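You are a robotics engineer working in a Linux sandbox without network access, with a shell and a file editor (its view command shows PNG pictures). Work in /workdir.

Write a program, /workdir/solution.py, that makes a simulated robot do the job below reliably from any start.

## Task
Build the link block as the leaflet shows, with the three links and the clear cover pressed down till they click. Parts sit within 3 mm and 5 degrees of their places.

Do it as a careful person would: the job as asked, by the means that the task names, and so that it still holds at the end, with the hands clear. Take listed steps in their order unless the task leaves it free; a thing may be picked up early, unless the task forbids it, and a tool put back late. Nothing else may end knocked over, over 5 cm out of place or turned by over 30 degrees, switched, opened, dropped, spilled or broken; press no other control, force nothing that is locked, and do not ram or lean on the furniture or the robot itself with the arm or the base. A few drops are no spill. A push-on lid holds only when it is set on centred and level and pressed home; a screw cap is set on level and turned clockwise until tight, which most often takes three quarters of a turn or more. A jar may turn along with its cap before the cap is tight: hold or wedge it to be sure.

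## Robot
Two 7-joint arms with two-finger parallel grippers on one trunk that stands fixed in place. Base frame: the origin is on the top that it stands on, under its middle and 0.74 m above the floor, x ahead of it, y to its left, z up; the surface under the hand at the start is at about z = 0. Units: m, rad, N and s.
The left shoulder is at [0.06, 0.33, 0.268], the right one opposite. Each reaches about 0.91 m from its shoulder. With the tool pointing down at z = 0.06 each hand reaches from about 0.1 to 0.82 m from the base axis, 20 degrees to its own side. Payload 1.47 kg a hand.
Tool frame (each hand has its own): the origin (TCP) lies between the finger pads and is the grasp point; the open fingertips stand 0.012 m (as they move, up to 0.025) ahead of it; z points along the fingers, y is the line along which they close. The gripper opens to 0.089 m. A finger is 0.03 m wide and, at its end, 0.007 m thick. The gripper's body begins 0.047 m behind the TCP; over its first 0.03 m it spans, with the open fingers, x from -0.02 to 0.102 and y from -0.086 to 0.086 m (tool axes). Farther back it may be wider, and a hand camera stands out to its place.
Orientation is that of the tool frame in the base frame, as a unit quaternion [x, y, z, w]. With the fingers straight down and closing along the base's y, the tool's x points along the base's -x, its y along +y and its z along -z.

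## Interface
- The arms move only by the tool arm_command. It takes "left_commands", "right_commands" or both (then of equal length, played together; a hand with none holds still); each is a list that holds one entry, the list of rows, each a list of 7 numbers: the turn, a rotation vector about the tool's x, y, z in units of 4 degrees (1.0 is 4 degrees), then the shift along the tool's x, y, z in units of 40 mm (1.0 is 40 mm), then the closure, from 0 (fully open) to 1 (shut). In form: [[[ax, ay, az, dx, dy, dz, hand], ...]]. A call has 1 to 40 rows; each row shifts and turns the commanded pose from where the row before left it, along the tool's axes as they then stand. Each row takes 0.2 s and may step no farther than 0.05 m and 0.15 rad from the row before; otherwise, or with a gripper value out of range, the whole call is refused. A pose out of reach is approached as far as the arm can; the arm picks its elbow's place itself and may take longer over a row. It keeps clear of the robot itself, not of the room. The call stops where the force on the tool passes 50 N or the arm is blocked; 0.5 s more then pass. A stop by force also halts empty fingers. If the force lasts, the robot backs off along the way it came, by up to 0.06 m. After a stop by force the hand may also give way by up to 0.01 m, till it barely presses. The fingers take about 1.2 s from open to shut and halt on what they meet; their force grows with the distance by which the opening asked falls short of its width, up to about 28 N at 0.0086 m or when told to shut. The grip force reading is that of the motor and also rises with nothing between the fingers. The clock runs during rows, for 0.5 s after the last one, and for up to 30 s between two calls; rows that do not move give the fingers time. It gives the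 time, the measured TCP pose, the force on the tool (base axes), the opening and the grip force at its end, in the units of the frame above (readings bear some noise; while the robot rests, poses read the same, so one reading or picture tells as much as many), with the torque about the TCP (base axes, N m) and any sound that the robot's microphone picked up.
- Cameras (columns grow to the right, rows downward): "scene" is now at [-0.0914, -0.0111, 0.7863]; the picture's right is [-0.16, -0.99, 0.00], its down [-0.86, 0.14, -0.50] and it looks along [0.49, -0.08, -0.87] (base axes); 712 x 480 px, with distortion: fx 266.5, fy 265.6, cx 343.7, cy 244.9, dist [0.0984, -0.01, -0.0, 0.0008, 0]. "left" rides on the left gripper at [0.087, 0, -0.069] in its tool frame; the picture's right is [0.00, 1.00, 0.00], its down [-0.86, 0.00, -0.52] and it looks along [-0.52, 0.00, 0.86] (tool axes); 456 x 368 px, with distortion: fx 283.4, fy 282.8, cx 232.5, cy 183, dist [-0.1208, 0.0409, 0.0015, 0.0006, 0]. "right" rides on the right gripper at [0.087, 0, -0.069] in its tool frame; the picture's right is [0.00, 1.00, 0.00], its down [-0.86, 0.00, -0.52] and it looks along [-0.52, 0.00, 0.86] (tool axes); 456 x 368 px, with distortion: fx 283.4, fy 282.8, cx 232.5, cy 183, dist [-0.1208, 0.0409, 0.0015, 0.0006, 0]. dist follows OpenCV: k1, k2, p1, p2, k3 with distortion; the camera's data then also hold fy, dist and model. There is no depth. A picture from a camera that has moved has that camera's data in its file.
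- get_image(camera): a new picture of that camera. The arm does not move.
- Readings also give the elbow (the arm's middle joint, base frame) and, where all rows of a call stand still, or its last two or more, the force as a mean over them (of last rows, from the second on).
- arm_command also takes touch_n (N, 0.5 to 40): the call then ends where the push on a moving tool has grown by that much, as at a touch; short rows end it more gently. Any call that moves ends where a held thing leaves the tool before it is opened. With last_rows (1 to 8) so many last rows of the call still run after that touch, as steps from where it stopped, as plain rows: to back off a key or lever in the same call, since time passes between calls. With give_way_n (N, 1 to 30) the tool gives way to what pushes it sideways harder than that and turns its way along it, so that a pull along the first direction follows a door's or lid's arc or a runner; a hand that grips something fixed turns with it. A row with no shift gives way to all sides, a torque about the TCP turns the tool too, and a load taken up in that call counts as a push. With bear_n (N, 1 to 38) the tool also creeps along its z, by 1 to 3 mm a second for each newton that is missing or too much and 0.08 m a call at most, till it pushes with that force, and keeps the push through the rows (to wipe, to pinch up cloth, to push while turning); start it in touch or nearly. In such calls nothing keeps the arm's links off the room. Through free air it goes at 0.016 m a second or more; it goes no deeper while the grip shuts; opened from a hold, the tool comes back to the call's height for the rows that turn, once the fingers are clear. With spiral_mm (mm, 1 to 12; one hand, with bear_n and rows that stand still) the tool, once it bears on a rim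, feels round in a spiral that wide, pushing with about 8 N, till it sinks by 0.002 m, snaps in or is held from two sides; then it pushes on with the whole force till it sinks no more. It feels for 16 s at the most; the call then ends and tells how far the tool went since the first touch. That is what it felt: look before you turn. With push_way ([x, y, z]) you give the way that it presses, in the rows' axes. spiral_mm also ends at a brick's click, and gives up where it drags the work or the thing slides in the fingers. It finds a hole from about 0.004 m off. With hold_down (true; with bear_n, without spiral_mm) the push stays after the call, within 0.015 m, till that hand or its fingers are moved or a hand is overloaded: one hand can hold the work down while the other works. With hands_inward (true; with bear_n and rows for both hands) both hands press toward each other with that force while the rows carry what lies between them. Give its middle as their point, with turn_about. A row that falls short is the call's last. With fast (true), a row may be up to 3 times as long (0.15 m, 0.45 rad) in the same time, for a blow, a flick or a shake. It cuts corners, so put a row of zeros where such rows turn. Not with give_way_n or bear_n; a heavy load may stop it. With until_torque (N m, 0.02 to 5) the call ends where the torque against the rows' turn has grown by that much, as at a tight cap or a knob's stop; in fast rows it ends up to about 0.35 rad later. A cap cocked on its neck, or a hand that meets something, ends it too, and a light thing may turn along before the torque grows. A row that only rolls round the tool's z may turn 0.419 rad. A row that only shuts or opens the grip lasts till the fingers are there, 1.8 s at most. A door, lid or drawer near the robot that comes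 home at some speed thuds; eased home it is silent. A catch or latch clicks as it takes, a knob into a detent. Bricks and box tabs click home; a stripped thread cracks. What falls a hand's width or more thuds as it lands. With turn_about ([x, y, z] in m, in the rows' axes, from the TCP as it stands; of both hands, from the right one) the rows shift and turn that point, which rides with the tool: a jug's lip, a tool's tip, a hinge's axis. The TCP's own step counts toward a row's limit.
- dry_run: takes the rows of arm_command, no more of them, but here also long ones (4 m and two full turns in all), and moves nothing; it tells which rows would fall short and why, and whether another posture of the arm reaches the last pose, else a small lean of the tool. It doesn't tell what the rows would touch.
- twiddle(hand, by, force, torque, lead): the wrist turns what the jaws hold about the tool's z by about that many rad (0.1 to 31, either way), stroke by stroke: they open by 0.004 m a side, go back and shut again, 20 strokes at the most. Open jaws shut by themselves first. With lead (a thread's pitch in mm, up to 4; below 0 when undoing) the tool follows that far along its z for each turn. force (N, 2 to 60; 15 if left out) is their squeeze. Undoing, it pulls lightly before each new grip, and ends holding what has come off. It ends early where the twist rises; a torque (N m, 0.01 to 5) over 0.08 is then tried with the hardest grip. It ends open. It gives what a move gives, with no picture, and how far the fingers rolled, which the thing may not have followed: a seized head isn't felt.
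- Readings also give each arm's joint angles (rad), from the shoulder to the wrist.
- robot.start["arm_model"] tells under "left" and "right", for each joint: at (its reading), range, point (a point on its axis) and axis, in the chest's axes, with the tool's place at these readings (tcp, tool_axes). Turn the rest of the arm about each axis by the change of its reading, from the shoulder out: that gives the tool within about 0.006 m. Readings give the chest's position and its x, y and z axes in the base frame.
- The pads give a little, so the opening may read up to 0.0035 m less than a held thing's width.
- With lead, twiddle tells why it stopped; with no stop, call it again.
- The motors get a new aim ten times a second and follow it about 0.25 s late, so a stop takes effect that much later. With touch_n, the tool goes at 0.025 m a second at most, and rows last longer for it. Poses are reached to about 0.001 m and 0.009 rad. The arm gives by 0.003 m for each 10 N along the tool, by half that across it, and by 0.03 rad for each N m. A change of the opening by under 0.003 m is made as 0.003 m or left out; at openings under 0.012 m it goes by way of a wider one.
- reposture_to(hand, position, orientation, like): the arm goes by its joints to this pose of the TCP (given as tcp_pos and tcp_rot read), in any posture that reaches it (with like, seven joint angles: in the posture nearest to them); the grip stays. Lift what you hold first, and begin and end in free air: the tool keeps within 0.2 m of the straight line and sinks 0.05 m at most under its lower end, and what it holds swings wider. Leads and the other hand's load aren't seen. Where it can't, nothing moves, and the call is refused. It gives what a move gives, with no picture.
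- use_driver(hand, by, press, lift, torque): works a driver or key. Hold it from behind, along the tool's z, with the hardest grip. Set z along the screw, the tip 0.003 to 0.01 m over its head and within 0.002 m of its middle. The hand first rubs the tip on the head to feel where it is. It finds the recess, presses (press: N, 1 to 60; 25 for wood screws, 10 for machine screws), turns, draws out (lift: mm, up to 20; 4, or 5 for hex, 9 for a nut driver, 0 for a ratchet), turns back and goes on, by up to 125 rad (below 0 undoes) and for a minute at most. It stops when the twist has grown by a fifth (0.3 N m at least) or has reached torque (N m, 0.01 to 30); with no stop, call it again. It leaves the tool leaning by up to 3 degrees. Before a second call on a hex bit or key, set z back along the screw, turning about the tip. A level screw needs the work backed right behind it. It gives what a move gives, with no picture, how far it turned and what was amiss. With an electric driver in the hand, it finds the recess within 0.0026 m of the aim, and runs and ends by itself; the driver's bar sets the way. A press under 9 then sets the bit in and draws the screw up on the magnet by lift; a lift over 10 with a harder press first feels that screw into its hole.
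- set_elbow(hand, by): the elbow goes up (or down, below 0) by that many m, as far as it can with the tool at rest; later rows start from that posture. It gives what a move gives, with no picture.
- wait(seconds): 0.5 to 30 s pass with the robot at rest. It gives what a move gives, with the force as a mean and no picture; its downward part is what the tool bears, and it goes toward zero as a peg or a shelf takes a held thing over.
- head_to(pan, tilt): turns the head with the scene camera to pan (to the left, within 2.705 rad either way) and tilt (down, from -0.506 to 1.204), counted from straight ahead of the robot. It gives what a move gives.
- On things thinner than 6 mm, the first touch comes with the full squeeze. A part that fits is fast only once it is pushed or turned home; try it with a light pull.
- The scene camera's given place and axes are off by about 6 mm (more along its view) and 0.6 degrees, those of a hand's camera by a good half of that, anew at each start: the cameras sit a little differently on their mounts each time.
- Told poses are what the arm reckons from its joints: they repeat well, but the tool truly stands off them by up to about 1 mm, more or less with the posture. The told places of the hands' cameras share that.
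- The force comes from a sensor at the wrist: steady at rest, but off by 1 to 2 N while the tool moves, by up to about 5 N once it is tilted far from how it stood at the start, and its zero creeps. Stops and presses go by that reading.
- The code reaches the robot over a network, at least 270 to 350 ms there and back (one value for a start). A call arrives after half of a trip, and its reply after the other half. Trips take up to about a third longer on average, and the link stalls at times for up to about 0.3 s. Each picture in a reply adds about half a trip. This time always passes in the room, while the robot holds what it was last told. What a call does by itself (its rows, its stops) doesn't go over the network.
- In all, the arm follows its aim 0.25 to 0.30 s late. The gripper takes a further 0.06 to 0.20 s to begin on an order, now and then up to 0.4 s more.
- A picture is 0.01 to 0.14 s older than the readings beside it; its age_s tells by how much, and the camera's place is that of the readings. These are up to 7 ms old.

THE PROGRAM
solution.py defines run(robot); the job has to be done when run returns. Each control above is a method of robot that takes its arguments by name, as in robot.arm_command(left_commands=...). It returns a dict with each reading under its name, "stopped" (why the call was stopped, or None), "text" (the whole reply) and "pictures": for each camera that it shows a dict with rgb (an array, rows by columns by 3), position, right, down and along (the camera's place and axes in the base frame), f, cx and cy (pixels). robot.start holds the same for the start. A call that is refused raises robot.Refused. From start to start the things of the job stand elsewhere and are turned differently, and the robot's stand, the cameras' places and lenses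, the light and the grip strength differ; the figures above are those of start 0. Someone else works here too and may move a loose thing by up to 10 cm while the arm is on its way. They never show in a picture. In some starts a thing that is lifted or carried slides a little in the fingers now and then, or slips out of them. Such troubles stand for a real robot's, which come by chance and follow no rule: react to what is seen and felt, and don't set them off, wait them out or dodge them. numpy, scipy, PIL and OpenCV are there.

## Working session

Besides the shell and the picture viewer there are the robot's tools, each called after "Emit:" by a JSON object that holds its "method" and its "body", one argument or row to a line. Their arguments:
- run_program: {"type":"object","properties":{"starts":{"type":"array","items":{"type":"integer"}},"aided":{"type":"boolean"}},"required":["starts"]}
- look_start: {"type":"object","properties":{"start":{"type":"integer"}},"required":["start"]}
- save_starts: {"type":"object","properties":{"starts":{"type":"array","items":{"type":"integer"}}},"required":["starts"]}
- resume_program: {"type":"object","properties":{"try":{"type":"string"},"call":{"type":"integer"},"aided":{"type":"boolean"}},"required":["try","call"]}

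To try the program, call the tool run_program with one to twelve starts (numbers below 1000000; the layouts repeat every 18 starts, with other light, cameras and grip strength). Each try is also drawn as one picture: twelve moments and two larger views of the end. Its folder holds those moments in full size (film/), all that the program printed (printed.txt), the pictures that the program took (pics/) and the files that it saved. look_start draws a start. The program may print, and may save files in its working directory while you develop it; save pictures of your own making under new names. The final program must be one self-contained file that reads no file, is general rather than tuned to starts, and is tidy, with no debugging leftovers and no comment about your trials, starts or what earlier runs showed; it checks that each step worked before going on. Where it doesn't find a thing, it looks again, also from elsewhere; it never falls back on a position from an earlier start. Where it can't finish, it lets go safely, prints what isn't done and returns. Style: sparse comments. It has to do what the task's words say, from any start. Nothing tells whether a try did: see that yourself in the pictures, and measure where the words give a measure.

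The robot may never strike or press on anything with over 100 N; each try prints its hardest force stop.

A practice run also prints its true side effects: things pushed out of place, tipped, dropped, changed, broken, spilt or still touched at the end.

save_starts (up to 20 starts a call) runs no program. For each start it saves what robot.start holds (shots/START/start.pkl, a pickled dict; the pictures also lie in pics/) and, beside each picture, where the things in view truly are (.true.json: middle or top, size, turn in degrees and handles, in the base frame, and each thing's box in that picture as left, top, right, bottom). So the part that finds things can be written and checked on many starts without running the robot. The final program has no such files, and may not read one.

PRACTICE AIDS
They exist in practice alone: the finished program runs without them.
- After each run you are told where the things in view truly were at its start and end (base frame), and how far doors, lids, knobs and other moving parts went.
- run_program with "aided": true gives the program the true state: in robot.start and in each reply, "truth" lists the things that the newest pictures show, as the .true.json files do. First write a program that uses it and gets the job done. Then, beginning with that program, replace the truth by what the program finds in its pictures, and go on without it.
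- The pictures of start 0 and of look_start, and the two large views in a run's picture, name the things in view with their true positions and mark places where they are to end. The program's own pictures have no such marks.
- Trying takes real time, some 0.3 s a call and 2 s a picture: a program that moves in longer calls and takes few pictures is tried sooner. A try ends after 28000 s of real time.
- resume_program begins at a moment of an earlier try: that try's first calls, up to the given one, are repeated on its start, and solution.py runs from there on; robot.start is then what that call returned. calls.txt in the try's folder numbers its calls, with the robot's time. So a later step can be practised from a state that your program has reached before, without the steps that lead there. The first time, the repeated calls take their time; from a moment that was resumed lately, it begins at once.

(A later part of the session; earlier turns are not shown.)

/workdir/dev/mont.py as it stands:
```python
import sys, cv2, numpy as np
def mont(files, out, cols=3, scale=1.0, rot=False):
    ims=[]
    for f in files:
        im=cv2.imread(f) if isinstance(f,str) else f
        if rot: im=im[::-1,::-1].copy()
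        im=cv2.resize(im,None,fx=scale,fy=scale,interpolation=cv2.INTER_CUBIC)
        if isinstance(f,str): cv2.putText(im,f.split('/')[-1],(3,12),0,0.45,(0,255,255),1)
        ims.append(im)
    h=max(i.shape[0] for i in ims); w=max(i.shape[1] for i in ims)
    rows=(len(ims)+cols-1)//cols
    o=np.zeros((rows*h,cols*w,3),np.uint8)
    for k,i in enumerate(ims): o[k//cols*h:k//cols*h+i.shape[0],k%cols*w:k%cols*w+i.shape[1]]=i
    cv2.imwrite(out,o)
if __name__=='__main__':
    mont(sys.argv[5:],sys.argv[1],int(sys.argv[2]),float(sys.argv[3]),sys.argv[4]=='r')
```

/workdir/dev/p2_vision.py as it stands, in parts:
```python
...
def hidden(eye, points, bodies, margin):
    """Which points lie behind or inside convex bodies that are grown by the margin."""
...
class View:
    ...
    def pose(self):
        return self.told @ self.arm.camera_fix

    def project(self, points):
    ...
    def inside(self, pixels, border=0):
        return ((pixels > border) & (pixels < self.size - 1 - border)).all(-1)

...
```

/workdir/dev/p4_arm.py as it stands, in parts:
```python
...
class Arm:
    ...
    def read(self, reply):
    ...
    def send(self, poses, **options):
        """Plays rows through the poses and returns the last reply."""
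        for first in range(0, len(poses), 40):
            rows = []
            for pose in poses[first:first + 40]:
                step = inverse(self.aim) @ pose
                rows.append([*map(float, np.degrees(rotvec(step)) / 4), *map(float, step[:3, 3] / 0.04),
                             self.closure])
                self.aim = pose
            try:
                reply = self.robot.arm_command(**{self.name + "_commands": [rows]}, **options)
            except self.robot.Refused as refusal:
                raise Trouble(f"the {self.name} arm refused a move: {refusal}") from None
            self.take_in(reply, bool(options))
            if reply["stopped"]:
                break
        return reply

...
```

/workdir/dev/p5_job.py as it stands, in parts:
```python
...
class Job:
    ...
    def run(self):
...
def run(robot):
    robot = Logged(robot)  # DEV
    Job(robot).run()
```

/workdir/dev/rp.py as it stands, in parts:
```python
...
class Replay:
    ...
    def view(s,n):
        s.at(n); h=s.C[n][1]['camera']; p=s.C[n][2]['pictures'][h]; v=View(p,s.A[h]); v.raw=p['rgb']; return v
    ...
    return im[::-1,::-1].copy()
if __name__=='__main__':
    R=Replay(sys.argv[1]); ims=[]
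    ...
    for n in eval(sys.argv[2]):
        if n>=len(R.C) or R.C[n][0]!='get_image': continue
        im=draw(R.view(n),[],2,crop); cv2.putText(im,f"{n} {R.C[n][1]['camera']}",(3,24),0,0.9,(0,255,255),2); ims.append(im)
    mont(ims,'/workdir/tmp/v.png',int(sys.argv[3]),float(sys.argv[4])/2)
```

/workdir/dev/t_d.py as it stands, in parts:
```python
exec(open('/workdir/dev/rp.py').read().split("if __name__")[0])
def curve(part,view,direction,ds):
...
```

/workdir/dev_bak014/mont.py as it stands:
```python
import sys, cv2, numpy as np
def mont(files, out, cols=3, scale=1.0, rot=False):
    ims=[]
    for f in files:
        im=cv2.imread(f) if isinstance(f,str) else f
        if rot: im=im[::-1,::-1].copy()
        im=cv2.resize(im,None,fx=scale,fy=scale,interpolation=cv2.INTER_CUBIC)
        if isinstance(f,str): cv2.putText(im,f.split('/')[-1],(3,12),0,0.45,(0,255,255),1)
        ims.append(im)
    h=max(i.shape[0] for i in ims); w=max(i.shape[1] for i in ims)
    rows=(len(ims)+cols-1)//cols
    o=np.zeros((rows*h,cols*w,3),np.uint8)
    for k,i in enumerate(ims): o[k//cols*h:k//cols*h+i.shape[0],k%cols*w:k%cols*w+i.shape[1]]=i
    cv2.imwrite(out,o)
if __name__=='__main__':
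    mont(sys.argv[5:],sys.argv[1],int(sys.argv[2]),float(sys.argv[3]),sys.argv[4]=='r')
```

Emit:
{"method": "run_program", "body": {
  "starts": [55,56,58,60,61,63,64,65,67,68]
}}

```text
start 55: the program ran to its end; ended at 839 s after 395 calls; force stops 0; side effects: none; picture: runs/015_start55/film.png
truly, at the start (base frame, m): link block base middle [0.242, -0.153, 0.014], turned -136.0 degrees; large fork terminal middle [0.173, 0.293, 0.025], turned -171.0 degrees; large fork terminal middle [0.212, 0.15, 0.029], turned 21.0 degrees; large fork terminal middle [0.382, 0.006, 0.025], turned -126.0 degrees; large fork terminal middle [0.214, 0.289, 0.025], turned 4.0 degrees; large fork terminal middle [0.307, 0.012, 0.025], turned 86.0 degrees; large fork terminal middle [0.393, 0.08, 0.025], turned -7.0 degrees; blue barrier middle [0.241, -0.408, 0.041], turned -93.0 degrees; blue barrier middle [0.237, -0.498, 0.041], turned -93.0 degrees; copper link middle [0.427, 0.254, 0.007], turned 28.0 degrees; copper link middle [0.336, 0.151, 0.022], turned -90.0 degrees; copper link middle [0.252, -0.001, 0.007], turned -91.0 degrees; clear cover middle [0.356, -0.492, 0.062], turned 78.0 degrees; black parts board middle [0.28, 0.15, 0.009], turned -90.0 degrees; link block leaflet middle [0.55, -0.137, 0.133], turned -92.0 degrees; black parts board middle [0.291, -0.457, 0.009], turned -93.0 degrees
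truly, at the end (base frame, m): link block base middle [0.242, -0.153, 0.014], turned -136.0 degrees; large fork terminal middle [0.189, -0.173, 0.037], turned -45.0 degrees; large fork terminal middle [0.264, -0.1, 0.037], turned -46.0 degrees; large fork terminal middle [0.22, -0.205, 0.037], turned -46.0 degrees; large fork terminal middle [0.226, -0.137, 0.037], turned -46.0 degrees; large fork terminal middle [0.294, -0.132, 0.037], turned 134.0 degrees; large fork terminal middle [0.257, -0.168, 0.037], turned -46.0 degrees; blue barrier middle [0.224, -0.17, 0.049], turned -136.0 degrees; blue barrier middle [0.26, -0.135, 0.049], turned -136.0 degrees; copper link middle [0.242, -0.153, 0.066], turned 44.0 degrees; copper link middle [0.279, -0.116, 0.066], turned -136.0 degrees; copper link middle [0.204, -0.189, 0.066], turned 44.0 degrees; clear cover middle [0.242, -0.153, 0.061], turned 44.0 degrees; duster middle [0.271, -0.684, 0.017], its own corners [[0.335, -0.754, 0.001], [0.371, -0.677, 0.009], [0.181, -0.639, 0.001], [0.21, -0.776, 0.001]], 27% lying open; black parts board middle [0.29, -0.456, 0.009], turned -93.0 degrees; door lever middle [0.722, 0.662, 0.281], turned to -0.0 degrees (shut 0.0, open 40.0)
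truly, parts that move: door lever turns from 0 (shut) to 40 (open) degrees: -0 at the start, -0 to -0 on the way, -0 at the end
terminal: the terminal is not seen in its seat
barrier: the barrier is not seen in its seat
cover: the cover is not where it was
The link block is built.

start 56: the program ran to its end; ended at 1075 s after 431 calls; force stops 0; side effects: none; picture: runs/015_start56/film.png
truly, at the start (base frame, m): link block base middle [0.245, 0.006, 0.014], turned -167.0 degrees; large fork terminal middle [0.169, 0.225, 0.025], turned -60.0 degrees; large fork terminal middle [0.212, 0.3, 0.029], turned 21.0 degrees; large fork terminal middle [0.286, 0.156, 0.025], turned -28.0 degrees; large fork terminal middle [0.194, 0.438, 0.025], turned 11.0 degrees; large fork terminal middle [0.394, 0.236, 0.025], turned 173.0 degrees; large fork terminal middle [0.168, 0.296, 0.025], turned -89.0 degrees; blue barrier middle [0.242, -0.201, 0.041], turned -80.0 degrees; blue barrier middle [0.258, -0.29, 0.041], turned -80.0 degrees; copper link middle [0.389, 0.13, 0.007], turned 116.0 degrees; copper link middle [0.336, 0.3, 0.022], turned -90.0 degrees; copper link middle [0.336, 0.225, 0.022], turned -90.0 degrees; clear cover middle [0.356, -0.193, 0.062], turned -94.0 degrees; link block leaflet middle [0.555, -0.05, 0.133], turned -91.0 degrees; black parts board middle [0.28, 0.3, 0.009], turned -90.0 degrees; black parts board middle [0.301, -0.238, 0.009], turned -80.0 degrees
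truly, at the end (base frame, m): link block base middle [0.245, 0.006, 0.014], turned -167.0 degrees; large fork terminal middle [0.189, 0.016, 0.037], turned -76.0 degrees; large fork terminal middle [0.199, -0.027, 0.037], turned -77.0 degrees; large fork terminal middle [0.3, -0.004, 0.037], turned -77.0 degrees; large fork terminal middle [0.29, 0.04, 0.037], turned -77.0 degrees; large fork terminal middle [0.25, -0.015, 0.037], turned 103.0 degrees; large fork terminal middle [0.24, 0.028, 0.037], turned -77.0 degrees; blue barrier middle [0.242, -0.201, 0.041], turned -80.0 degrees; blue barrier middle [0.258, -0.29, 0.041], turned -80.0 degrees; copper link middle [0.448, 0.062, 0.017], turned 179.0 degrees; copper link middle [0.245, 0.006, 0.066], turned 13.0 degrees; copper link middle [0.295, 0.018, 0.066], turned -167.0 degrees; clear cover middle [0.356, -0.193, 0.062], turned -94.0 degrees; duster middle [0.271, -0.534, 0.017], its own corners [[0.335, -0.604, 0.001], [0.371, -0.527, 0.009], [0.181, -0.489, 0.001], [0.21, -0.626, 0.001]], 27% lying open; black parts board middle [0.28, 0.301, 0.009], turned -90.0 degrees
terminal: the left hand did not get where it should: stopped in row 1 (left hand): the held thing left the tool; the commanded pose is now the measured one
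terminal: the terminal is not seen in its seat
link: the left hand did not get where it should: stopped in row 7 (left hand): the held thing left the tool; the commanded pose is now the measured one
link: no link is seen that can be taken
link: no link is seen that can be taken
link: no link is seen that can be taken
link: no link is seen that can be taken
link: no link is seen that can be taken
link: no link is seen that can be taken
link: no link is seen that can be taken
Not fitted: link, barrier, barrier, cover

start 58: the program ran to its end; ended at 779 s after 279 calls; force stops 0; side effects: none; picture: runs/015_start58/film.png
truly, at the start (base frame, m): link block base middle [0.369, 0.011, 0.014], turned -66.0 degrees; large fork terminal middle [0.262, 0.375, 0.029], turned 20.0 degrees; large fork terminal middle [0.262, 0.3, 0.029], turned 21.0 degrees; large fork terminal middle [0.443, 0.327, 0.025], turned 14.0 degrees; large fork terminal middle [0.219, 0.272, 0.025], turned -79.0 degrees; large fork terminal middle [0.217, 0.235, 0.025], turned -132.0 degrees; large fork terminal middle [0.34, 0.161, 0.025], turned -109.0 degrees; blue barrier middle [0.322, -0.245, 0.041], turned -94.0 degrees; blue barrier middle [0.316, -0.335, 0.041], turned -94.0 degrees; copper link middle [0.408, 0.457, 0.007], turned -84.0 degrees; copper link middle [0.27, 0.48, 0.007], turned 112.0 degrees; copper link middle [0.386, 0.225, 0.022], turned -90.0 degrees; clear cover middle [0.457, -0.389, 0.062], turned -25.0 degrees; link block leaflet middle [0.596, -0.022, 0.133], turned -91.0 degrees; black parts board middle [0.371, -0.295, 0.009], turned -94.0 degrees; black parts board middle [0.33, 0.3, 0.009], turned -90.0 degrees
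truly, at the end (base frame, m): link block base middle [0.369, 0.011, 0.014], turned -66.0 degrees; large fork terminal middle [0.41, -0.028, 0.037], turned 24.0 degrees; large fork terminal middle [0.328, 0.05, 0.037], turned 23.0 degrees; large fork terminal middle [0.389, 0.02, 0.037], turned 24.0 degrees; large fork terminal middle [0.215, 0.296, 0.008], turned -169.0 degrees; large fork terminal middle [0.196, 0.263, 0.008], turned -113.0 degrees; large fork terminal middle [0.368, 0.068, 0.037], turned -156.0 degrees; blue barrier middle [0.322, -0.245, 0.041], turned -94.0 degrees; blue barrier middle [0.316, -0.335, 0.041], turned -94.0 degrees; copper link middle [0.408, 0.457, 0.007], turned -84.0 degrees; copper link middle [0.27, 0.48, 0.007], turned 112.0 degrees; copper link middle [0.386, 0.225, 0.022], turned -90.0 degrees; clear cover middle [0.457, -0.389, 0.062], turned -25.0 degrees; duster middle [0.321, -0.534, 0.017], its own corners [[0.385, -0.603, 0.001], [0.421, -0.527, 0.009], [0.231, -0.489, 0.001], [0.26, -0.626, 0.001]], 27% lying open; black parts board middle [0.33, 0.3, 0.009], turned -90.0 degrees; black parts board middle [0.371, -0.295, 0.009], turned -94.0 degrees
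terminal: the left hand did not get where it should: stopped in row 1 (left hand): the held thing left the tool; the commanded pose is now the measured one
terminal: the left hand did not get where it should: stopped in row 1 (left hand): the held thing left the tool; the commanded pose is now the measured one
terminal: the terminal is not where it was
terminal: no terminal is seen that can be taken
terminal: no terminal is seen that can be taken
terminal: no terminal is seen that can be taken
terminal: no terminal is seen that can be taken
terminal: no terminal is seen that can be taken
Not fitted: terminal, terminal, link, link, link, barrier, barrier, cover

start 60: the program ran to its end; ended at 978 s after 424 calls; force stops 0; side effects: none; picture: runs/015_start60/film.png
truly, at the start (base frame, m): link block base middle [0.236, 0.032, 0.014], turned 28.0 degrees; large fork terminal middle [0.174, 0.437, 0.025], turned -79.0 degrees; large fork terminal middle [0.165, 0.361, 0.025], turned 101.0 degrees; large fork terminal middle [0.168, 0.191, 0.025], turned 90.0 degrees; large fork terminal middle [0.266, 0.375, 0.029], turned -167.0 degrees; large fork terminal middle [0.271, 0.156, 0.025], turned -15.0 degrees; large fork terminal middle [0.166, 0.269, 0.025], turned 167.0 degrees; blue barrier middle [0.238, -0.257, 0.041], turned -86.0 degrees; blue barrier middle [0.244, -0.346, 0.041], turned -86.0 degrees; copper link middle [0.336, 0.376, 0.022], turned -90.0 degrees; copper link middle [0.336, 0.301, 0.022], turned -90.0 degrees; copper link middle [0.404, 0.213, 0.007], turned 170.0 degrees; clear cover middle [0.385, -0.347, 0.062], turned -156.0 degrees; link block leaflet middle [0.548, -0.006, 0.133], turned -88.0 degrees
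truly, at the end (base frame, m): link block base middle [0.236, 0.032, 0.014], turned 28.0 degrees; large fork terminal middle [0.201, -0.012, 0.037], turned 118.0 degrees; large fork terminal middle [0.247, 0.012, 0.037], turned 118.0 degrees; large fork terminal middle [0.226, 0.051, 0.037], turned 119.0 degrees; large fork terminal middle [0.18, 0.026, 0.037], turned 119.0 degrees; large fork terminal middle [0.292, 0.037, 0.037], turned -61.0 degrees; large fork terminal middle [0.272, 0.076, 0.037], turned 118.0 degrees; blue barrier middle [0.214, 0.02, 0.049], turned -152.0 degrees; blue barrier middle [0.259, 0.044, 0.049], turned -152.0 degrees; copper link middle [0.19, 0.007, 0.066], turned -151.0 degrees; copper link middle [0.236, 0.032, 0.066], turned -151.0 degrees; copper link middle [0.282, 0.056, 0.066], turned 28.0 degrees; clear cover middle [0.236, 0.032, 0.061], turned -152.0 degrees; duster middle [0.271, -0.534, 0.017], its own corners [[0.335, -0.604, 0.001], [0.371, -0.527, 0.009], [0.181, -0.489, 0.001], [0.21, -0.626, 0.001]], 27% lying open; black parts board middle [0.293, -0.299, 0.009], turned -86.0 degrees; black parts board middle [0.279, 0.3, 0.009], turned -90.0 degrees
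terminal: the left hand did not get where it should: stopped in row 6 (left hand): the held thing left the tool; the commanded pose is now the measured one
terminal: the terminal is not seen in its seat
terminal: the terminal is not where it was
barrier: the barrier is not seen in its seat
cover: the cover is not where it was
The link block is built.

start 61: the program ran to its end; ended at 992 s after 424 calls; force stops 0; side effects: none; picture: runs/015_start61/film.png
truly, at the start (base frame, m): link block base middle [0.35, -0.004, 0.014], turned 20.0 degrees; large fork terminal middle [0.219, 0.174, 0.025], turned 137.0 degrees; large fork terminal middle [0.262, 0.25, 0.029], turned 21.0 degrees; large fork terminal middle [0.238, 0.108, 0.025], turned 178.0 degrees; large fork terminal middle [0.375, 0.108, 0.025], turned -48.0 degrees; large fork terminal middle [0.424, 0.389, 0.025], turned -57.0 degrees; large fork terminal middle [0.316, 0.175, 0.029], turned -132.0 degrees; blue barrier middle [0.286, -0.297, 0.041], turned -91.0 degrees; blue barrier middle [0.285, -0.387, 0.041], turned -91.0 degrees; copper link middle [0.386, 0.325, 0.022], turned -90.0 degrees; copper link middle [0.461, 0.147, 0.007], turned -5.0 degrees; copper link middle [0.206, 0.236, 0.007], turned 11.0 degrees; clear cover middle [0.405, -0.223, 0.062], turned -108.0 degrees; link block leaflet middle [0.619, -0.088, 0.133], turned -89.0 degrees; black parts board middle [0.33, 0.25, 0.009], turned -90.0 degrees; black parts board middle [0.337, -0.344, 0.009], turned -91.0 degrees
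truly, at the end (base frame, m): link block base middle [0.35, -0.004, 0.014], turned 20.0 degrees; large fork terminal middle [0.309, -0.042, 0.037], turned 110.0 degrees; large fork terminal middle [0.358, -0.025, 0.037], turned 110.0 degrees; large fork terminal middle [0.294, -0.001, 0.037], turned 110.0 degrees; large fork terminal middle [0.392, 0.034, 0.037], turned -70.0 degrees; large fork terminal middle [0.343, 0.017, 0.037], turned -70.0 degrees; large fork terminal middle [0.407, -0.007, 0.037], turned -71.0 degrees; blue barrier middle [0.375, 0.005, 0.049], turned -160.0 degrees; blue barrier middle [0.326, -0.012, 0.049], turned -160.0 degrees; copper link middle [0.302, -0.022, 0.066], turned -160.0 degrees; copper link middle [0.35, -0.004, 0.066], turned -160.0 degrees; copper link middle [0.399, 0.014, 0.066], turned 20.0 degrees; clear cover middle [0.35, -0.004, 0.061], turned -160.0 degrees; duster middle [0.321, -0.584, 0.017], its own corners [[0.385, -0.654, 0.001], [0.421, -0.577, 0.009], [0.23, -0.539, 0.001], [0.259, -0.676, 0.001]], 27% lying open; black parts board middle [0.337, -0.344, 0.009], turned -91.0 degrees; black parts board middle [0.328, 0.25, 0.009], turned -90.0 degrees
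terminal: the left hand did not get where it should: stopped in row 1 (left hand): the held thing left the tool; the commanded pose is now the measured one
cover: the cover is not where it was
cover: the fingers did not close right on the cover
cover: the right hand did not get where it should: stopped in row 2 (right hand): the held thing left the tool; the commanded pose is now the measured one
The link block is built.

start 63: the program ran to its end; ended at 1014 s after 359 calls; force stops 0; side effects: none; picture: runs/015_start63/film.png
truly, at the start (base frame, m): link block base middle [0.351, -0.029, 0.014], turned 133.0 degrees; large fork terminal middle [0.262, 0.325, 0.029], turned 20.0 degrees; large fork terminal middle [0.262, 0.25, 0.029], turned 21.0 degrees; large fork terminal middle [0.193, 0.423, 0.025], turned 30.0 degrees; large fork terminal middle [0.219, 0.355, 0.025], turned 146.0 degrees; large fork terminal middle [0.444, 0.285, 0.025], turned 147.0 degrees; large fork terminal middle [0.316, 0.175, 0.029], turned -132.0 degrees; blue barrier middle [0.278, -0.268, 0.041], turned -86.0 degrees; blue barrier middle [0.284, -0.358, 0.041], turned -86.0 degrees; copper link middle [0.386, 0.326, 0.022], turned -90.0 degrees; copper link middle [0.386, 0.251, 0.022], turned -90.0 degrees; copper link middle [0.273, 0.43, 0.018], turned -77.0 degrees; clear cover middle [0.331, -0.428, 0.062], turned 2.0 degrees; link block leaflet middle [0.622, -0.123, 0.133], turned -92.0 degrees; black parts board middle [0.33, 0.25, 0.009], turned -90.0 degrees; black parts board middle [0.333, -0.31, 0.009], turned -86.0 degrees
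truly, at the end (base frame, m): link block base middle [0.351, -0.029, 0.014], turned 133.0 degrees; large fork terminal middle [0.367, -0.015, 0.037], turned 42.0 degrees; large fork terminal middle [0.3, -0.006, 0.037], turned 43.0 degrees; large fork terminal middle [0.402, -0.053, 0.037], turned 43.0 degrees; large fork terminal middle [0.201, 0.378, 0.008], turned -141.0 degrees; large fork terminal middle [0.335, -0.045, 0.037], turned -137.0 degrees; large fork terminal middle [0.37, -0.083, 0.037], turned -137.0 degrees; blue barrier middle [0.278, -0.268, 0.041], turned -86.0 degrees; blue barrier middle [0.284, -0.358, 0.041], turned -86.0 degrees; copper link middle [0.385, 0.325, 0.022], turned -90.0 degrees; copper link middle [0.385, 0.25, 0.022], turned -90.0 degrees; copper link middle [0.219, 0.05, 0.018], turned 90.0 degrees; clear cover middle [0.331, -0.428, 0.062], turned 2.0 degrees; duster middle [0.321, -0.584, 0.017], its own corners [[0.385, -0.654, 0.001], [0.421, -0.577, 0.009], [0.23, -0.539, 0.001], [0.259, -0.676, 0.001]], 27% lying open; black parts board middle [0.333, -0.31, 0.009], turned -86.0 degrees; black parts board middle [0.329, 0.25, 0.009], turned -90.0 degrees
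terminal: the left hand did not get where it should: stopped in row 1 (left hand): the held thing left the tool; the commanded pose is now the measured one
terminal: the terminal is not seen in its seat
terminal: no terminal is seen that can be taken
terminal: no terminal is seen that can be taken
terminal: no terminal is seen that can be taken
terminal: no terminal is seen that can be taken
terminal: no terminal is seen that can be taken
terminal: no terminal is seen that can be taken
terminal: no terminal is seen that can be taken
terminal: no terminal is seen that can be taken
Not fitted: terminal, link, link, link, barrier, barrier, cover

start 64: the program ran to its end; ended at 846 s after 513 calls; force stops 0; side effects: none; picture: runs/015_start64/film.png
truly, at the start (base frame, m): link block base middle [0.347, 0.018, 0.014], turned -49.0 degrees; large fork terminal middle [0.235, 0.442, 0.025], turned 155.0 degrees; large fork terminal middle [0.437, 0.159, 0.025], turned 2.0 degrees; large fork terminal middle [0.218, 0.263, 0.025], turned 36.0 degrees; large fork terminal middle [0.219, 0.373, 0.025], turned 168.0 degrees; large fork terminal middle [0.316, 0.3, 0.029], turned 109.0 degrees; large fork terminal middle [0.316, 0.225, 0.029], turned -132.0 degrees; blue barrier middle [0.315, -0.213, 0.041], turned -101.0 degrees; blue barrier middle [0.298, -0.302, 0.041], turned -101.0 degrees; copper link middle [0.418, 0.452, 0.007], turned 88.0 degrees; copper link middle [0.254, 0.166, 0.018], turned -95.0 degrees; copper link middle [0.386, 0.225, 0.022], turned -90.0 degrees; clear cover middle [0.442, -0.314, 0.062], turned 143.0 degrees; link block leaflet middle [0.612, 0.024, 0.133], turned -87.0 degrees; black parts board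 middle [0.33, 0.3, 0.009], turned -90.0 degrees; black parts board middle [0.357, -0.268, 0.009], turned -101.0 degrees
truly, at the end (base frame, m): link block base middle [0.347, 0.018, 0.014], turned -49.0 degrees; large fork terminal middle [0.296, 0.043, 0.037], turned -139.0 degrees; large fork terminal middle [0.363, 0.033, 0.037], turned 41.0 degrees; large fork terminal middle [0.364, -0.035, 0.037], turned 41.0 degrees; large fork terminal middle [0.33, 0.004, 0.037], turned -139.0 degrees; large fork terminal middle [0.397, -0.006, 0.037], turned 41.0 degrees; large fork terminal middle [0.329, 0.072, 0.037], turned -139.0 degrees; blue barrier middle [0.33, 0.038, 0.049], turned -49.0 degrees; blue barrier middle [0.364, -0.001, 0.049], turned -49.0 degrees; copper link middle [0.381, -0.021, 0.066], turned -49.0 degrees; copper link middle [0.347, 0.018, 0.066], turned -49.0 degrees; copper link middle [0.312, 0.057, 0.066], turned -49.0 degrees; clear cover middle [0.5, -0.336, 0.055], turned 141.0 degrees; duster middle [0.321, -0.534, 0.017], its own corners [[0.385, -0.603, 0.001], [0.421, -0.527, 0.009], [0.231, -0.489, 0.001], [0.26, -0.626, 0.001]], 27% lying open; black parts board middle [0.328, 0.301, 0.009], turned -90.0 degrees; black parts board middle [0.357, -0.268, 0.009], turned -101.0 degrees
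terminal: the terminal is not seen in its seat
terminal: the terminal is not seen in its seat
cover: the right hand finds no clear way
cover: the right hand finds no clear way
cover: the right hand finds no clear way
cover: the right hand finds no clear way
cover: the right hand finds no clear way
cover: the right hand finds no clear way
cover: the right hand finds no clear way
cover: the right hand finds no clear way
Not fitted: cover

start 65: the program ran to its end; ended at 779 s after 346 calls; force stops 0; side effects: none; picture: runs/015_start65/film.png
truly, at the start (base frame, m): link block base middle [0.188, -0.029, 0.014], turned 16.0 degrees; large fork terminal middle [0.238, 0.105, 0.025], turned -79.0 degrees; large fork terminal middle [0.162, 0.175, 0.029], turned -84.0 degrees; large fork terminal middle [0.216, 0.325, 0.029], turned -167.0 degrees; large fork terminal middle [0.216, 0.25, 0.029], turned 109.0 degrees; large fork terminal middle [0.273, 0.394, 0.025], turned 35.0 degrees; blue barrier middle [0.189, -0.25, 0.041], turned -87.0 degrees; blue barrier middle [0.194, -0.34, 0.041], turned -87.0 degrees; copper link middle [0.286, 0.326, 0.022], turned -90.0 degrees; copper link middle [0.388, 0.287, 0.007], turned 1.0 degrees; copper link middle [0.286, 0.176, 0.022], turned -90.0 degrees; clear cover middle [0.333, -0.347, 0.062], turned -158.0 degrees; black parts board middle [0.23, 0.25, 0.009], turned -90.0 degrees; black parts board middle [0.244, -0.294, 0.009], turned -87.0 degrees; link block leaflet middle [0.492, 0.015, 0.133], turned -94.0 degrees
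truly, at the end (base frame, m): link block base middle [0.188, -0.029, 0.014], turned 16.0 degrees; large fork terminal middle [0.244, -0.036, 0.037], turned 106.0 degrees; large fork terminal middle [0.132, -0.022, 0.037], turned -74.0 degrees; large fork terminal middle [0.232, 0.007, 0.037], turned -74.0 degrees; large fork terminal middle [0.145, -0.064, 0.037], turned 106.0 degrees; large fork terminal middle [0.195, -0.05, 0.037], turned 106.0 degrees; large fork terminal middle [0.182, -0.008, 0.037], turned -73.0 degrees; blue barrier middle [0.213, -0.021, 0.049], turned -164.0 degrees; blue barrier middle [0.164, -0.036, 0.049], turned 16.0 degrees; copper link middle [0.188, -0.029, 0.066], turned -163.0 degrees; copper link middle [0.238, -0.014, 0.066], turned 16.0 degrees; copper link middle [0.138, -0.043, 0.066], turned -164.0 degrees; clear cover middle [0.188, -0.029, 0.061], turned -164.0 degrees; duster middle [0.221, -0.584, 0.017], its own corners [[0.285, -0.654, 0.001], [0.321, -0.577, 0.009], [0.13, -0.539, 0.001], [0.159, -0.676, 0.001]], 27% lying open; door lever middle [0.672, 0.761, 0.281], turned to -0.0 degrees (shut 0.0, open 40.0); black parts board middle [0.244, -0.294, 0.009], turned -87.0 degrees
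truly, parts that move: door lever turns from 0 (shut) to 40 (open) degrees: -0 at the start, -0 to -0 on the way, -0 at the end
barrier: the barrier is not seen in its seat
barrier: the barrier is not seen in its seat
cover: the cover is not where it was
The link block is built.

start 67: the program ran to its end; ended at 1278 s after 522 calls; force stops 0; side effects: none; picture: runs/015_start67/film.png
truly, at the start (base frame, m): link block base middle [0.273, -0.194, 0.014], turned -156.0 degrees; large fork terminal middle [0.169, -0.004, 0.025], turned 64.0 degrees; large fork terminal middle [0.212, 0.1, 0.029], turned 21.0 degrees; large fork terminal middle [0.226, -0.044, 0.025], turned 72.0 degrees; large fork terminal middle [0.392, 0.151, 0.025], turned -11.0 degrees; large fork terminal middle [0.392, 0.113, 0.025], turned 94.0 degrees; large fork terminal middle [0.389, -0.02, 0.025], turned 63.0 degrees; blue barrier middle [0.258, -0.417, 0.041], turned -91.0 degrees; blue barrier middle [0.258, -0.507, 0.041], turned -91.0 degrees; copper link middle [0.336, 0.176, 0.022], turned -90.0 degrees; copper link middle [0.336, 0.1, 0.022], turned -90.0 degrees; copper link middle [0.384, 0.25, 0.007], turned 86.0 degrees; clear cover middle [0.384, -0.533, 0.062], turned 111.0 degrees; link block leaflet middle [0.549, -0.195, 0.133], turned -94.0 degrees; black parts board middle [0.31, -0.463, 0.009], turned -91.0 degrees; black parts board middle [0.28, 0.1, 0.009], turned -90.0 degrees
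truly, at the end (base frame, m): link block base middle [0.194, -0.137, 0.014], turned -160.0 degrees; large fork terminal middle [0.202, -0.157, 0.037], turned 109.0 degrees; large fork terminal middle [0.152, -0.175, 0.037], turned 110.0 degrees; large fork terminal middle [0.251, -0.14, 0.037], turned -71.0 degrees; large fork terminal middle [0.187, -0.116, 0.037], turned -70.0 degrees; large fork terminal middle [0.138, -0.133, 0.037], turned 109.0 degrees; large fork terminal middle [0.236, -0.099, 0.037], turned 110.0 degrees; blue barrier middle [0.22, -0.128, 0.049], turned 20.0 degrees; blue barrier middle [0.17, -0.146, 0.049], turned -160.0 degrees; copper link middle [0.243, -0.119, 0.066], turned -160.0 degrees; copper link middle [0.194, -0.137, 0.066], turned -160.0 degrees; copper link middle [0.145, -0.154, 0.066], turned 20.0 degrees; clear cover middle [0.31, -0.461, 0.062], turned 0.0 degrees; black parts board middle [0.31, -0.462, 0.009], turned -91.0 degrees; link block leaflet middle [0.549, -0.195, 0.133], turned -94.0 degrees; duster middle [0.271, -0.734, 0.017], its own corners [[0.335, -0.804, 0.001], [0.371, -0.727, 0.009], [0.181, -0.689, 0.001], [0.21, -0.826, 0.001]], 27% lying open
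terminal: the base does not show clearly
terminal: the left hand did not get where it should: None
barrier: the barrier is not where it was
barrier: the barrier is not seen in its seat
barrier: the fingers did not close right on the barrier
cover: the right hand finds no clear way
cover: the right hand finds no clear way
cover: the right hand finds no clear way
cover: no cover is seen that can be taken
cover: no cover is seen that can be taken
cover: the right hand finds no clear way
cover: no cover is seen that can be taken
cover: no cover is seen that can be taken
Not fitted: cover

start 68: the program ran to its end; ended at 815 s after 362 calls; force stops 0; side effects: none; picture: runs/015_start68/film.png
truly, at the start (base frame, m): link block base middle [0.306, -0.051, 0.014], turned -167.0 degrees; large fork terminal middle [0.262, 0.275, 0.029], turned 20.0 degrees; large fork terminal middle [0.442, 0.34, 0.025], turned -60.0 degrees; large fork terminal middle [0.219, 0.123, 0.025], turned -101.0 degrees; large fork terminal middle [0.22, 0.166, 0.025], turned -145.0 degrees; large fork terminal middle [0.341, 0.059, 0.025], turned 41.0 degrees; large fork terminal middle [0.443, 0.106, 0.025], turned 177.0 degrees; blue barrier middle [0.312, -0.35, 0.041], turned -93.0 degrees; blue barrier middle [0.308, -0.44, 0.041], turned -93.0 degrees; copper link middle [0.186, 0.384, 0.007], turned -115.0 degrees; copper link middle [0.454, 0.227, 0.007], turned 6.0 degrees; copper link middle [0.386, 0.126, 0.022], turned -90.0 degrees; clear cover middle [0.412, -0.362, 0.062], turned -78.0 degrees; link block leaflet middle [0.57, -0.026, 0.133], turned -90.0 degrees; black parts board middle [0.33, 0.2, 0.009], turned -90.0 degrees; black parts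 board middle [0.362, -0.399, 0.009], turned -93.0 degrees
truly, at the end (base frame, m): link block base middle [0.306, -0.051, 0.014], turned -167.0 degrees; large fork terminal middle [0.25, -0.041, 0.037], turned -77.0 degrees; large fork terminal middle [0.352, -0.018, 0.037], turned -77.0 degrees; large fork terminal middle [0.301, -0.03, 0.037], turned -77.0 degrees; large fork terminal middle [0.311, -0.072, 0.037], turned 103.0 degrees; large fork terminal middle [0.26, -0.084, 0.037], turned 104.0 degrees; blue barrier middle [0.28, -0.057, 0.049], turned -167.0 degrees; blue barrier middle [0.332, -0.045, 0.049], turned -167.0 degrees; copper link middle [0.306, -0.051, 0.066], turned 13.0 degrees; copper link middle [0.255, -0.063, 0.066], turned -167.0 degrees; copper link middle [0.356, -0.039, 0.066], turned -167.0 degrees; clear cover middle [0.306, -0.051, 0.061], turned -167.0 degrees; duster middle [0.321, -0.634, 0.017], its own corners [[0.385, -0.703, 0.001], [0.421, -0.627, 0.009], [0.231, -0.589, 0.001], [0.26, -0.726, 0.001]], 27% lying open; black parts board middle [0.361, -0.397, 0.009], turned -93.0 degrees
barrier: the barrier is not seen in its seat
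cover: the cover is not where it was
The link block is built.
```

```bash
cd /workdir
for s in 56 58 60 61 63; do echo "== $s"; grep -B2 "held thing left" runs/015_start$s/log.txt | sed -e 's/q\[[^]]*\]//' -e 's/; the commanded.*measured one//' -e 's/arm_command//' -e "s/'//g" | cut -c1-230; done
```

```text
== 56
76  {left_commands: 7 rows sum [-0.02, 0.02, 0.11, 0.02, -0.03, 0.87] c=0.64, touch_n: 7} t=187.0 [171.4 222.7  56.3]  w=31.8 F[-0.4 -0.8 -0.3] 
77  {left_commands: 1 rows sum [0.0, 0.0, 0.0, 0.0, 0.0, 0.0] c=1.00} t=188.7 [171.8 222.4  56.7]  w=16.3 F[-0.2 -0.8  0.3] 
78  {left_commands: 1 rows sum [0.0, 0.0, 0.0, -0.56, -0.01, -0.97] c=1.00} t=190.0 [172.  222.7 101.7]  w=0.0 F[-0.9 -0.5 -0.3] stopped in row 1 (left hand): the held thing left the tool
--
261  {left_commands: 1 rows sum [0.0, 0.0, 0.0, 0.0, 0.0, 0.0] c=1.00} t=602.3 [385.4 138.1  23.2]  w=62.2 F[ 0.3 -0.3  0.7] 
262  {left_commands: 1 rows sum [0.0, 0.0, 0.0, -0.0, 0.0, -1.12] c=1.00} t=603.4 [386.3 138.7  67.9]  w=62.2 F[ 0.1 -0.1 -0.2] 
263  {left_commands: 7 rows sum [2.55, -10.88, 6.4, -4.72, -1.75, -4.23] c=1.00} t=606.0 [360.8   0.2 300.3]  w=25.2 F[0.5 0.1 0.6] heard: thud | stopped in row 7 (left hand): the held thing left the tool
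== 58
103  {left_commands: 7 rows sum [-0.03, -0.06, 0.0, 0.0, 0.01, 0.85] c=0.64, touch_n: 7} t=252.7 [219.6 266.2  57.4]  w=31.8 F[ 0.4 -0.7  0.3] 
104  {left_commands: 1 rows sum [0.0, 0.0, 0.0, 0.0, 0.0, 0.0] c=1.00} t=254.4 [219.5 266.2  57.4]  w=16.3 F[ 0.5 -0.5  0.3] 
105  {left_commands: 1 rows sum [0.0, 0.0, 0.0, 0.56, 0.01, -0.98] c=1.00} t=255.8 [220.  265.8 102.5]  w=0.0 F[ 0.  -0.4  0.2] stopped in row 1 (left hand): the held thing left the tool
--
135  {left_commands: 1 rows sum [0.0, 0.0, 0.0, 0.0, 0.0, 0.0] c=1.00} t=343.6 [218.7 237.2  62.1]  w=15.9 F[-0.2  0.1  0.4] 
136  {left_commands: 1 rows sum [0.0, 0.0, 0.0, -0.29, -0.0, -1.09] c=1.00} t=344.8 [218.7 237.1 107.2]  w=16.3 F[-0.6 -0.3 -0.1] 
137  {left_commands: 7 rows sum [1.56, -0.01, 5.95, -1.23, 6.6, -0.72] c=1.00} t=345.6 [218.8 237.2 117.5]  w=0.0 F[-0.5  0.1 -0.3] stopped in row 1 (left hand): the held thing left the tool
== 60
44  {left_commands: 1 rows sum [0.0, 0.0, 0.0, 0.0, 0.0, 0.0] c=1.00} t=139.2 [269.8 156.4  59.5]  w=16.0 F[0.1 0.3 1.3] 
45  {left_commands: 1 rows sum [0.0, 0.0, 0.0, 0.0, -0.0, -1.12] c=1.00} t=140.3 [269.9 156.7 104. ]  w=16.0 F[ 0.7  0.4 -0.1] 
46  {left_commands: 6 rows sum [-0.03, 0.0, 11.83, -0.04, 3.85, -0.72] c=1.00} t=142.3 [191.3  43.  129.1]  w=0.0 F[ 0.3  0.1 -0.1] stopped in row 6 (left hand): the held thing left the tool
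== 61
58  {left_commands: 1 rows sum [0.0, 0.0, 0.0, 0.0, 0.0, 0.0] c=1.00} t=164.2 [315.  174.5  63.4]  w=15.9 F[ 0.4 -0.8  0.7] 
59  {left_commands: 1 rows sum [0.0, 0.0, 0.0, -0.0, -0.0, -1.12] c=1.00} t=165.2 [314.2 174.9 108.2]  w=15.9 F[ 0.2 -0.6 -0.3] 
60  {left_commands: 8 rows sum [-0.04, -0.01, -15.6, 3.47, -1.64, -0.93] c=1.00} t=166.1 [314.8 169.9 109.4]  w=0.0 F[ 0.4 -0.5  0. ] stopped in row 1 (left hand): the held thing left the tool
--
376  {right_commands: 8 rows sum [0.02, 0.03, 0.02, -0.01, -0.03, 0.88] c=0.51, touch_n: 7} t=870.3 [ 341.5 -365.   135.9]  w=43.5 F[ 0.7 -0.1  0.2] 
377  {right_commands: 1 rows sum [0.0, 0.0, 0.0, 0.0, 0.0, 0.0] c=1.00} t=872.0 [ 341.4 -365.   135.8]  w=27.3 F[ 0.6 -0.4 -0.1] 
378  {right_commands: 2 rows sum [0.0, 0.0, 0.0, -0.01, 0.0, -1.12] c=1.00} t=873.4 [ 340.7 -364.6  181.5]  w=0.0 F[ 1.  -0.3 -0.1] stopped in row 2 (right hand): the held thing left the tool
== 63
91  {left_commands: 8 rows sum [0.06, -0.03, 0.02, -0.0, -0.01, 0.88] c=0.64, touch_n: 7} t=224.4 [262.8 325.4  66.8]  w=32.5 F[-0.9  0.2  0.5] 
92  {left_commands: 1 rows sum [0.0, 0.0, 0.0, 0.0, 0.0, 0.0] c=1.00} t=226.2 [262.6 325.4  66.5]  w=16.1 F[-0.8 -0.1  0.4] 
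93  {left_commands: 1 rows sum [0.0, 0.0, 0.0, 0.29, 0.0, -1.09] c=1.00} t=227.6 [261.6 326.4 111.7]  w=0.0 F[-0.6  0.   0.3] stopped in row 1 (left hand): the held thing left the tool
```

```bash
cd /workdir; sed -i 's/np.float64(\([^)]*\))/\1/g' runs/015*/notes.txt; grep -B1 -A1 -h "TROUBLE the left hand did" runs/015_start{56,58,60,61,63}/notes.txt | cut -c1-90 | grep -v large; echo; grep -h -A12 "TROUBLE the left hand did" runs/015_start58/notes.txt | cut -c1-250 | grep -v -e large -e ' base '; tail -30 runs/015_start58/notes.txt | grep survey | cut -c1-200
```

```text
77/189   grip w 16.3 (0.1 -0.7 0.5|0.0 0.0 0.0) [-0.2 -0.8  0.3]
78/190 TROUBLE the left hand did not get where it should: stopped in row 1 (left hand): th
--
262/603 meeting cost 0.39 grip T14+ [360.   0. 300.] [0.0, -0.71, -0.71]
263/606 TROUBLE the left hand did not get where it should: stopped in row 7 (left hand): t
--
104/254   grip w 16.3 (-0.4 -0.7 -0.5|-0.2 -0.4 -0.2) [ 0.5 -0.5  0.3]
105/256 TROUBLE the left hand did not get where it should: stopped in row 1 (left hand): t
--
135/344   grip w 15.9 (-0.0 -0.4 0.0|-0.1 -0.0 -0.0) [-0.2  0.1  0.4]
137/346 TROUBLE the left hand did not get where it should: stopped in row 1 (left hand): t
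--
44/139   grip w 16.0 (-0.2 -0.5 -0.4|0.0 0.1 0.1) [0.1 0.3 1.3]
46/142 TROUBLE the left hand did not get where it should: stopped in row 6 (left hand): th
--
58/164   grip w 15.9 (0.6 0.3 -0.3|0.0 -0.1 0.3) [ 0.4 -0.8  0.7]
60/166 TROUBLE the left hand did not get where it should: stopped in row 1 (left hand): th
--
92/226   grip w 16.1 (0.3 -0.5 -0.3|0.1 -0.4 0.1) [-0.8 -0.1  0.4]
93/228 TROUBLE the left hand did not get where it should: stopped in row 1 (left hand): th

105/256 TROUBLE the left hand did not get where it should: stopped in row 1 (left hand): the held thing left the tool; the commanded pose is now the measured one
128/314 survey [('t', 1.51, [218.0, 235.0, 25.0], 0), ('t', 1.18, [216.0, 296.0, 7.0], 90), ('l', 1.51, [270.0, 480.0, 7.0], 90), ('l', 1.41, [409.0, 456.0, 7.0], 90), ('l', 1.28, [386.0, 224.0, 22.0], 0), ('b', 1.57, [314.0, -335.0, 41.0], 0), ('b',
128/314 choose terminal left cost 1.74 grip T16-/-15 [218. 235.  25.]
132/338   part (-0.3 0.8 0.0|0.0 0.0 -2.6) 1.52
135/344   grip w 15.9 (-0.0 -0.4 0.0|-0.1 -0.0 -0.0) [-0.2  0.1  0.4]
137/346 TROUBLE the left hand did not get where it should: stopped in row 1 (left hand): the held thing left the tool; the commanded pose is now the measured one
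160/389 survey [('t', 1.22, [216.0, 296.0, 7.0], 90), ('t', 1.22, [501.0, -639.0, 7.0], 90), ('l', 1.58, [269.0, 480.0, 7.0], 90), ('l', 1.52, [408.0, 457.0, 7.0], 90), ('l', 1.31, [386.0, 224.0, 22.0], 0), ('b', 1.57, [322.0, -245.0, 41.0], 0), ('b'
160/389 choose terminal right cost 4.26 grip S14+ [ 501. -639.    7.]
163/417   part (2.2 -4.6 0.0|-0.0 -0.0 3.7) 0.38
163/417 TROUBLE the terminal is not where it was
186/472 survey [('t', 1.19, [217.0, 296.0, 7.0], 90), ('t', 1.12, [195.0, 261.0, 7.0], 90), ('l', 1.52, [270.0, 480.0, 7.0], 90), ('l', 1.52, [409.0, 457.0, 7.0], 90), ('l', 1.27, [386.0, 224.0, 22.0], 0), ('b', 1.61, [315.0, -335.0, 41.0], 0), ('b',
186/472 TROUBLE no terminal is seen that can be taken
160/389 survey [('t', 1.22, [216.0, 296.0, 7.0], 90), ('t', 1.22, [501.0, -639.0, 7.0], 90), ('l', 1.58, [269.0, 480.0, 7.0], 90), ('l', 1.52, [408.0, 457.0, 7.0], 90), ('l', 1.31, [386.0, 224.0, 22.0
186/472 survey [('t', 1.19, [217.0, 296.0, 7.0], 90), ('t', 1.12, [195.0, 261.0, 7.0], 90), ('l', 1.52, [270.0, 480.0, 7.0], 90), ('l', 1.52, [409.0, 457.0, 7.0], 90), ('l', 1.27, [386.0, 224.0, 22.0]
209/544 survey [('t', 1.16, [217.0, 296.0, 7.0], 90), ('t', 1.07, [196.0, 263.0, 7.0], 90), ('l', 1.51, [270.0, 480.0, 7.0], 90), ('l', 1.42, [409.0, 456.0, 7.0], 90), ('l', 1.28, [386.0, 224.0, 22.0]
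231/615 survey [('t', 1.22, [216.0, 296.0, 7.0], 90), ('t', 1.15, [195.0, 262.0, 7.0], 90), ('l', 1.57, [269.0, 480.0, 7.0], 90), ('l', 1.52, [408.0, 457.0, 7.0], 90), ('l', 1.33, [386.0, 224.0, 22.0]
254/690 survey [('t', 1.19, [217.0, 296.0, 7.0], 90), ('t', 1.11, [195.0, 262.0, 7.0], 90), ('l', 1.53, [270.0, 480.0, 7.0], 90), ('l', 1.53, [408.0, 457.0, 7.0], 90), ('l', 1.27, [386.0, 224.0, 22.0]
278/760 survey [('t', 1.15, [217.0, 296.0, 7.0], 90), ('t', 1.06, [196.0, 263.0, 7.0], 90), ('l', 1.5, [270.0, 480.0, 7.0], 90), ('l', 1.44, [409.0, 456.0, 7.0], 90), ('l', 1.28, [386.0, 224.0, 22.0],
```

```bash
cd /workdir; python - <<'E'
exec(open('/workdir/dev/rp.py').read().split("if __name__")[0])
def best_views(run,point,lo,hi,k=2,half=60,z=3):
    R=Replay(run); out=[]
    for n in range(lo,min(hi,len(R.C))):
        if R.C[n][0]!='get_image': continue
        v=R.view(n); p=v.project(np.array([point]))[0]
        if v.inside(p,25) and not hidden(v.pose[:3,3],np.array([point]),v.fingers,0.01)[0]:
            x,y=p.astype(int); im=np.pad(v.raw,((half,half),(half,half),(0,0)))[y:y+2*half,x:x+2*half,::-1]
            im=cv2.resize(im,None,fx=z,fy=z,interpolation=cv2.INTER_CUBIC)[::-1,::-1].copy(); cv2.putText(im,f'{run[-2:]}:{n}',(3,18),0,0.6,(0,255,255),2)
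            out.append((np.linalg.norm(v.pose[:3,3]-point),im))
    return [im for d,im in sorted(out,key=lambda o:o[0])[:k]]
open('/workdir/dev/bv.py','w').write(open('/workdir/dev/rp.py').read().split("if __name__")[0]+'''
def best_views(run,point,lo,hi,k=2,half=60,z=3):
    R=Replay(run); out=[]
    for n in range(lo,min(hi,len(R.C))):
        if R.C[n][0]!='get_image': continue
        v=R.view(n); p=v.project(np.array([point]))[0]
        if v.inside(p,25) and not hidden(v.pose[:3,3],np.array([point]),v.fingers,0.01)[0]:
            x,y=p.astype(int); im=np.pad(v.raw,((half,half),(half,half),(0,0)))[y:y+2*half,x:x+2*half,::-1]
            im=cv2.resize(im,None,fx=z,fy=z,interpolation=cv2.INTER_CUBIC)[::-1,::-1].copy(); cv2.putText(im,f'{run[-2:]}:{n}',(3,18),0,0.6,(0,255,255),2)
            out.append((np.linalg.norm(v.pose[:3,3]-point),im))
    return [im for d,im in sorted(out,key=lambda o:o[0])[:k]]
''')
ims=best_views('015_start58',(0.205,0.28,0.008),165,260,3)+best_views('015_start63',(0.201,0.378,0.008),250,330,3)+best_views('015_start56',(0.448,0.062,0.017),265,345,3)
mont(ims,'/workdir/tmp/v.png',3,1)
E
grep -v -e large -e ' base ' runs/015_start63/notes.txt | tail -42 | cut -c1-130 | head -24
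```

```text
89/220   part (0.0 0.3 0.0|0.0 0.0 0.8) 1.65
92/226   grip w 16.1 (0.3 -0.5 -0.3|0.1 -0.4 0.1) [-0.8 -0.1  0.4]
93/228 TROUBLE the left hand did not get where it should: stopped in row 1 (left hand): the held thing left the tool; the commande
117/293 survey [('t', 1.43, [192.0, 423.0, 25.0], 0), ('t', 1.19, [244.0, 313.0, 25.0], 90), ('t', 1.18, [201.0, 379.0, 7.0], 90),
117/293 choose terminal left cost 1.34 grip T16+/30 [192. 423.  25.]
121/323   part (1.3 0.3 0.0|0.0 0.0 3.0) 1.66
124/329   grip w 16.4 (0.3 0.2 -0.1|0.3 0.0 0.1) [-0.8  0.   0.5]
130/340   above (0.3 0.7 -0.4|0.0 -0.2 0.3)
131/342   touch 2.0 (0.3 -0.2 2.0|0.0 0.1 -0.1) [-0.5  1.1  1.3]
132/345   press 1.8 [-3.5  4.4 12.8] 
136/350   seated (0.1 -0.0 -0.2|0.0 0.0 -0.1) 0.6
136/350 TROUBLE the terminal is not seen in its seat
159/409 survey [('t', 1.53, [402.0, -52.0, 37.0], 0), ('t', 1.19, [201.0, 379.0, 7.0], 90), ('t', 1.16, [244.0, 314.0, 25.0], 90),
159/409 choose terminal left cost 5.92 grip S14-/15 [244. 314.  25.]
163/439   part (-0.4 1.2 0.0|0.0 -0.0 2.7) 1.24
166/445   grip w 15.2 (0.5 0.6 -0.5|0.0 -0.1 0.2) [-0.7  0.1 -0.3]
167/446 meeting cost 0.02 grip T16- [360.   0. 300.] [0.0, -0.79, -0.61]
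172/456   offered (0.5 0.3 -0.9|-1.8 -0.3 -0.1) 1.56
175/463   grip w 16.1 (-0.2 -0.6 -0.3|-0.2 -0.1 -0.0) [-0.2  0.2 -0.1]
182/477   above (0.7 0.2 0.5|0.1 -0.0 0.1)
183/479   touch 0.9 (0.6 0.5 0.9|-0.3 -0.1 -0.5) [2.  0.3 0.3]
186/482   seated (-0.2 0.1 -0.4|0.0 0.0 -0.7) 1.38
186/482 choose link left cost 8.46 grip B3+/-15 [272. 430.  18.]
191/495   part (0.5 -0.5 0.0|-0.0 0.0 -0.0) 1.74
```

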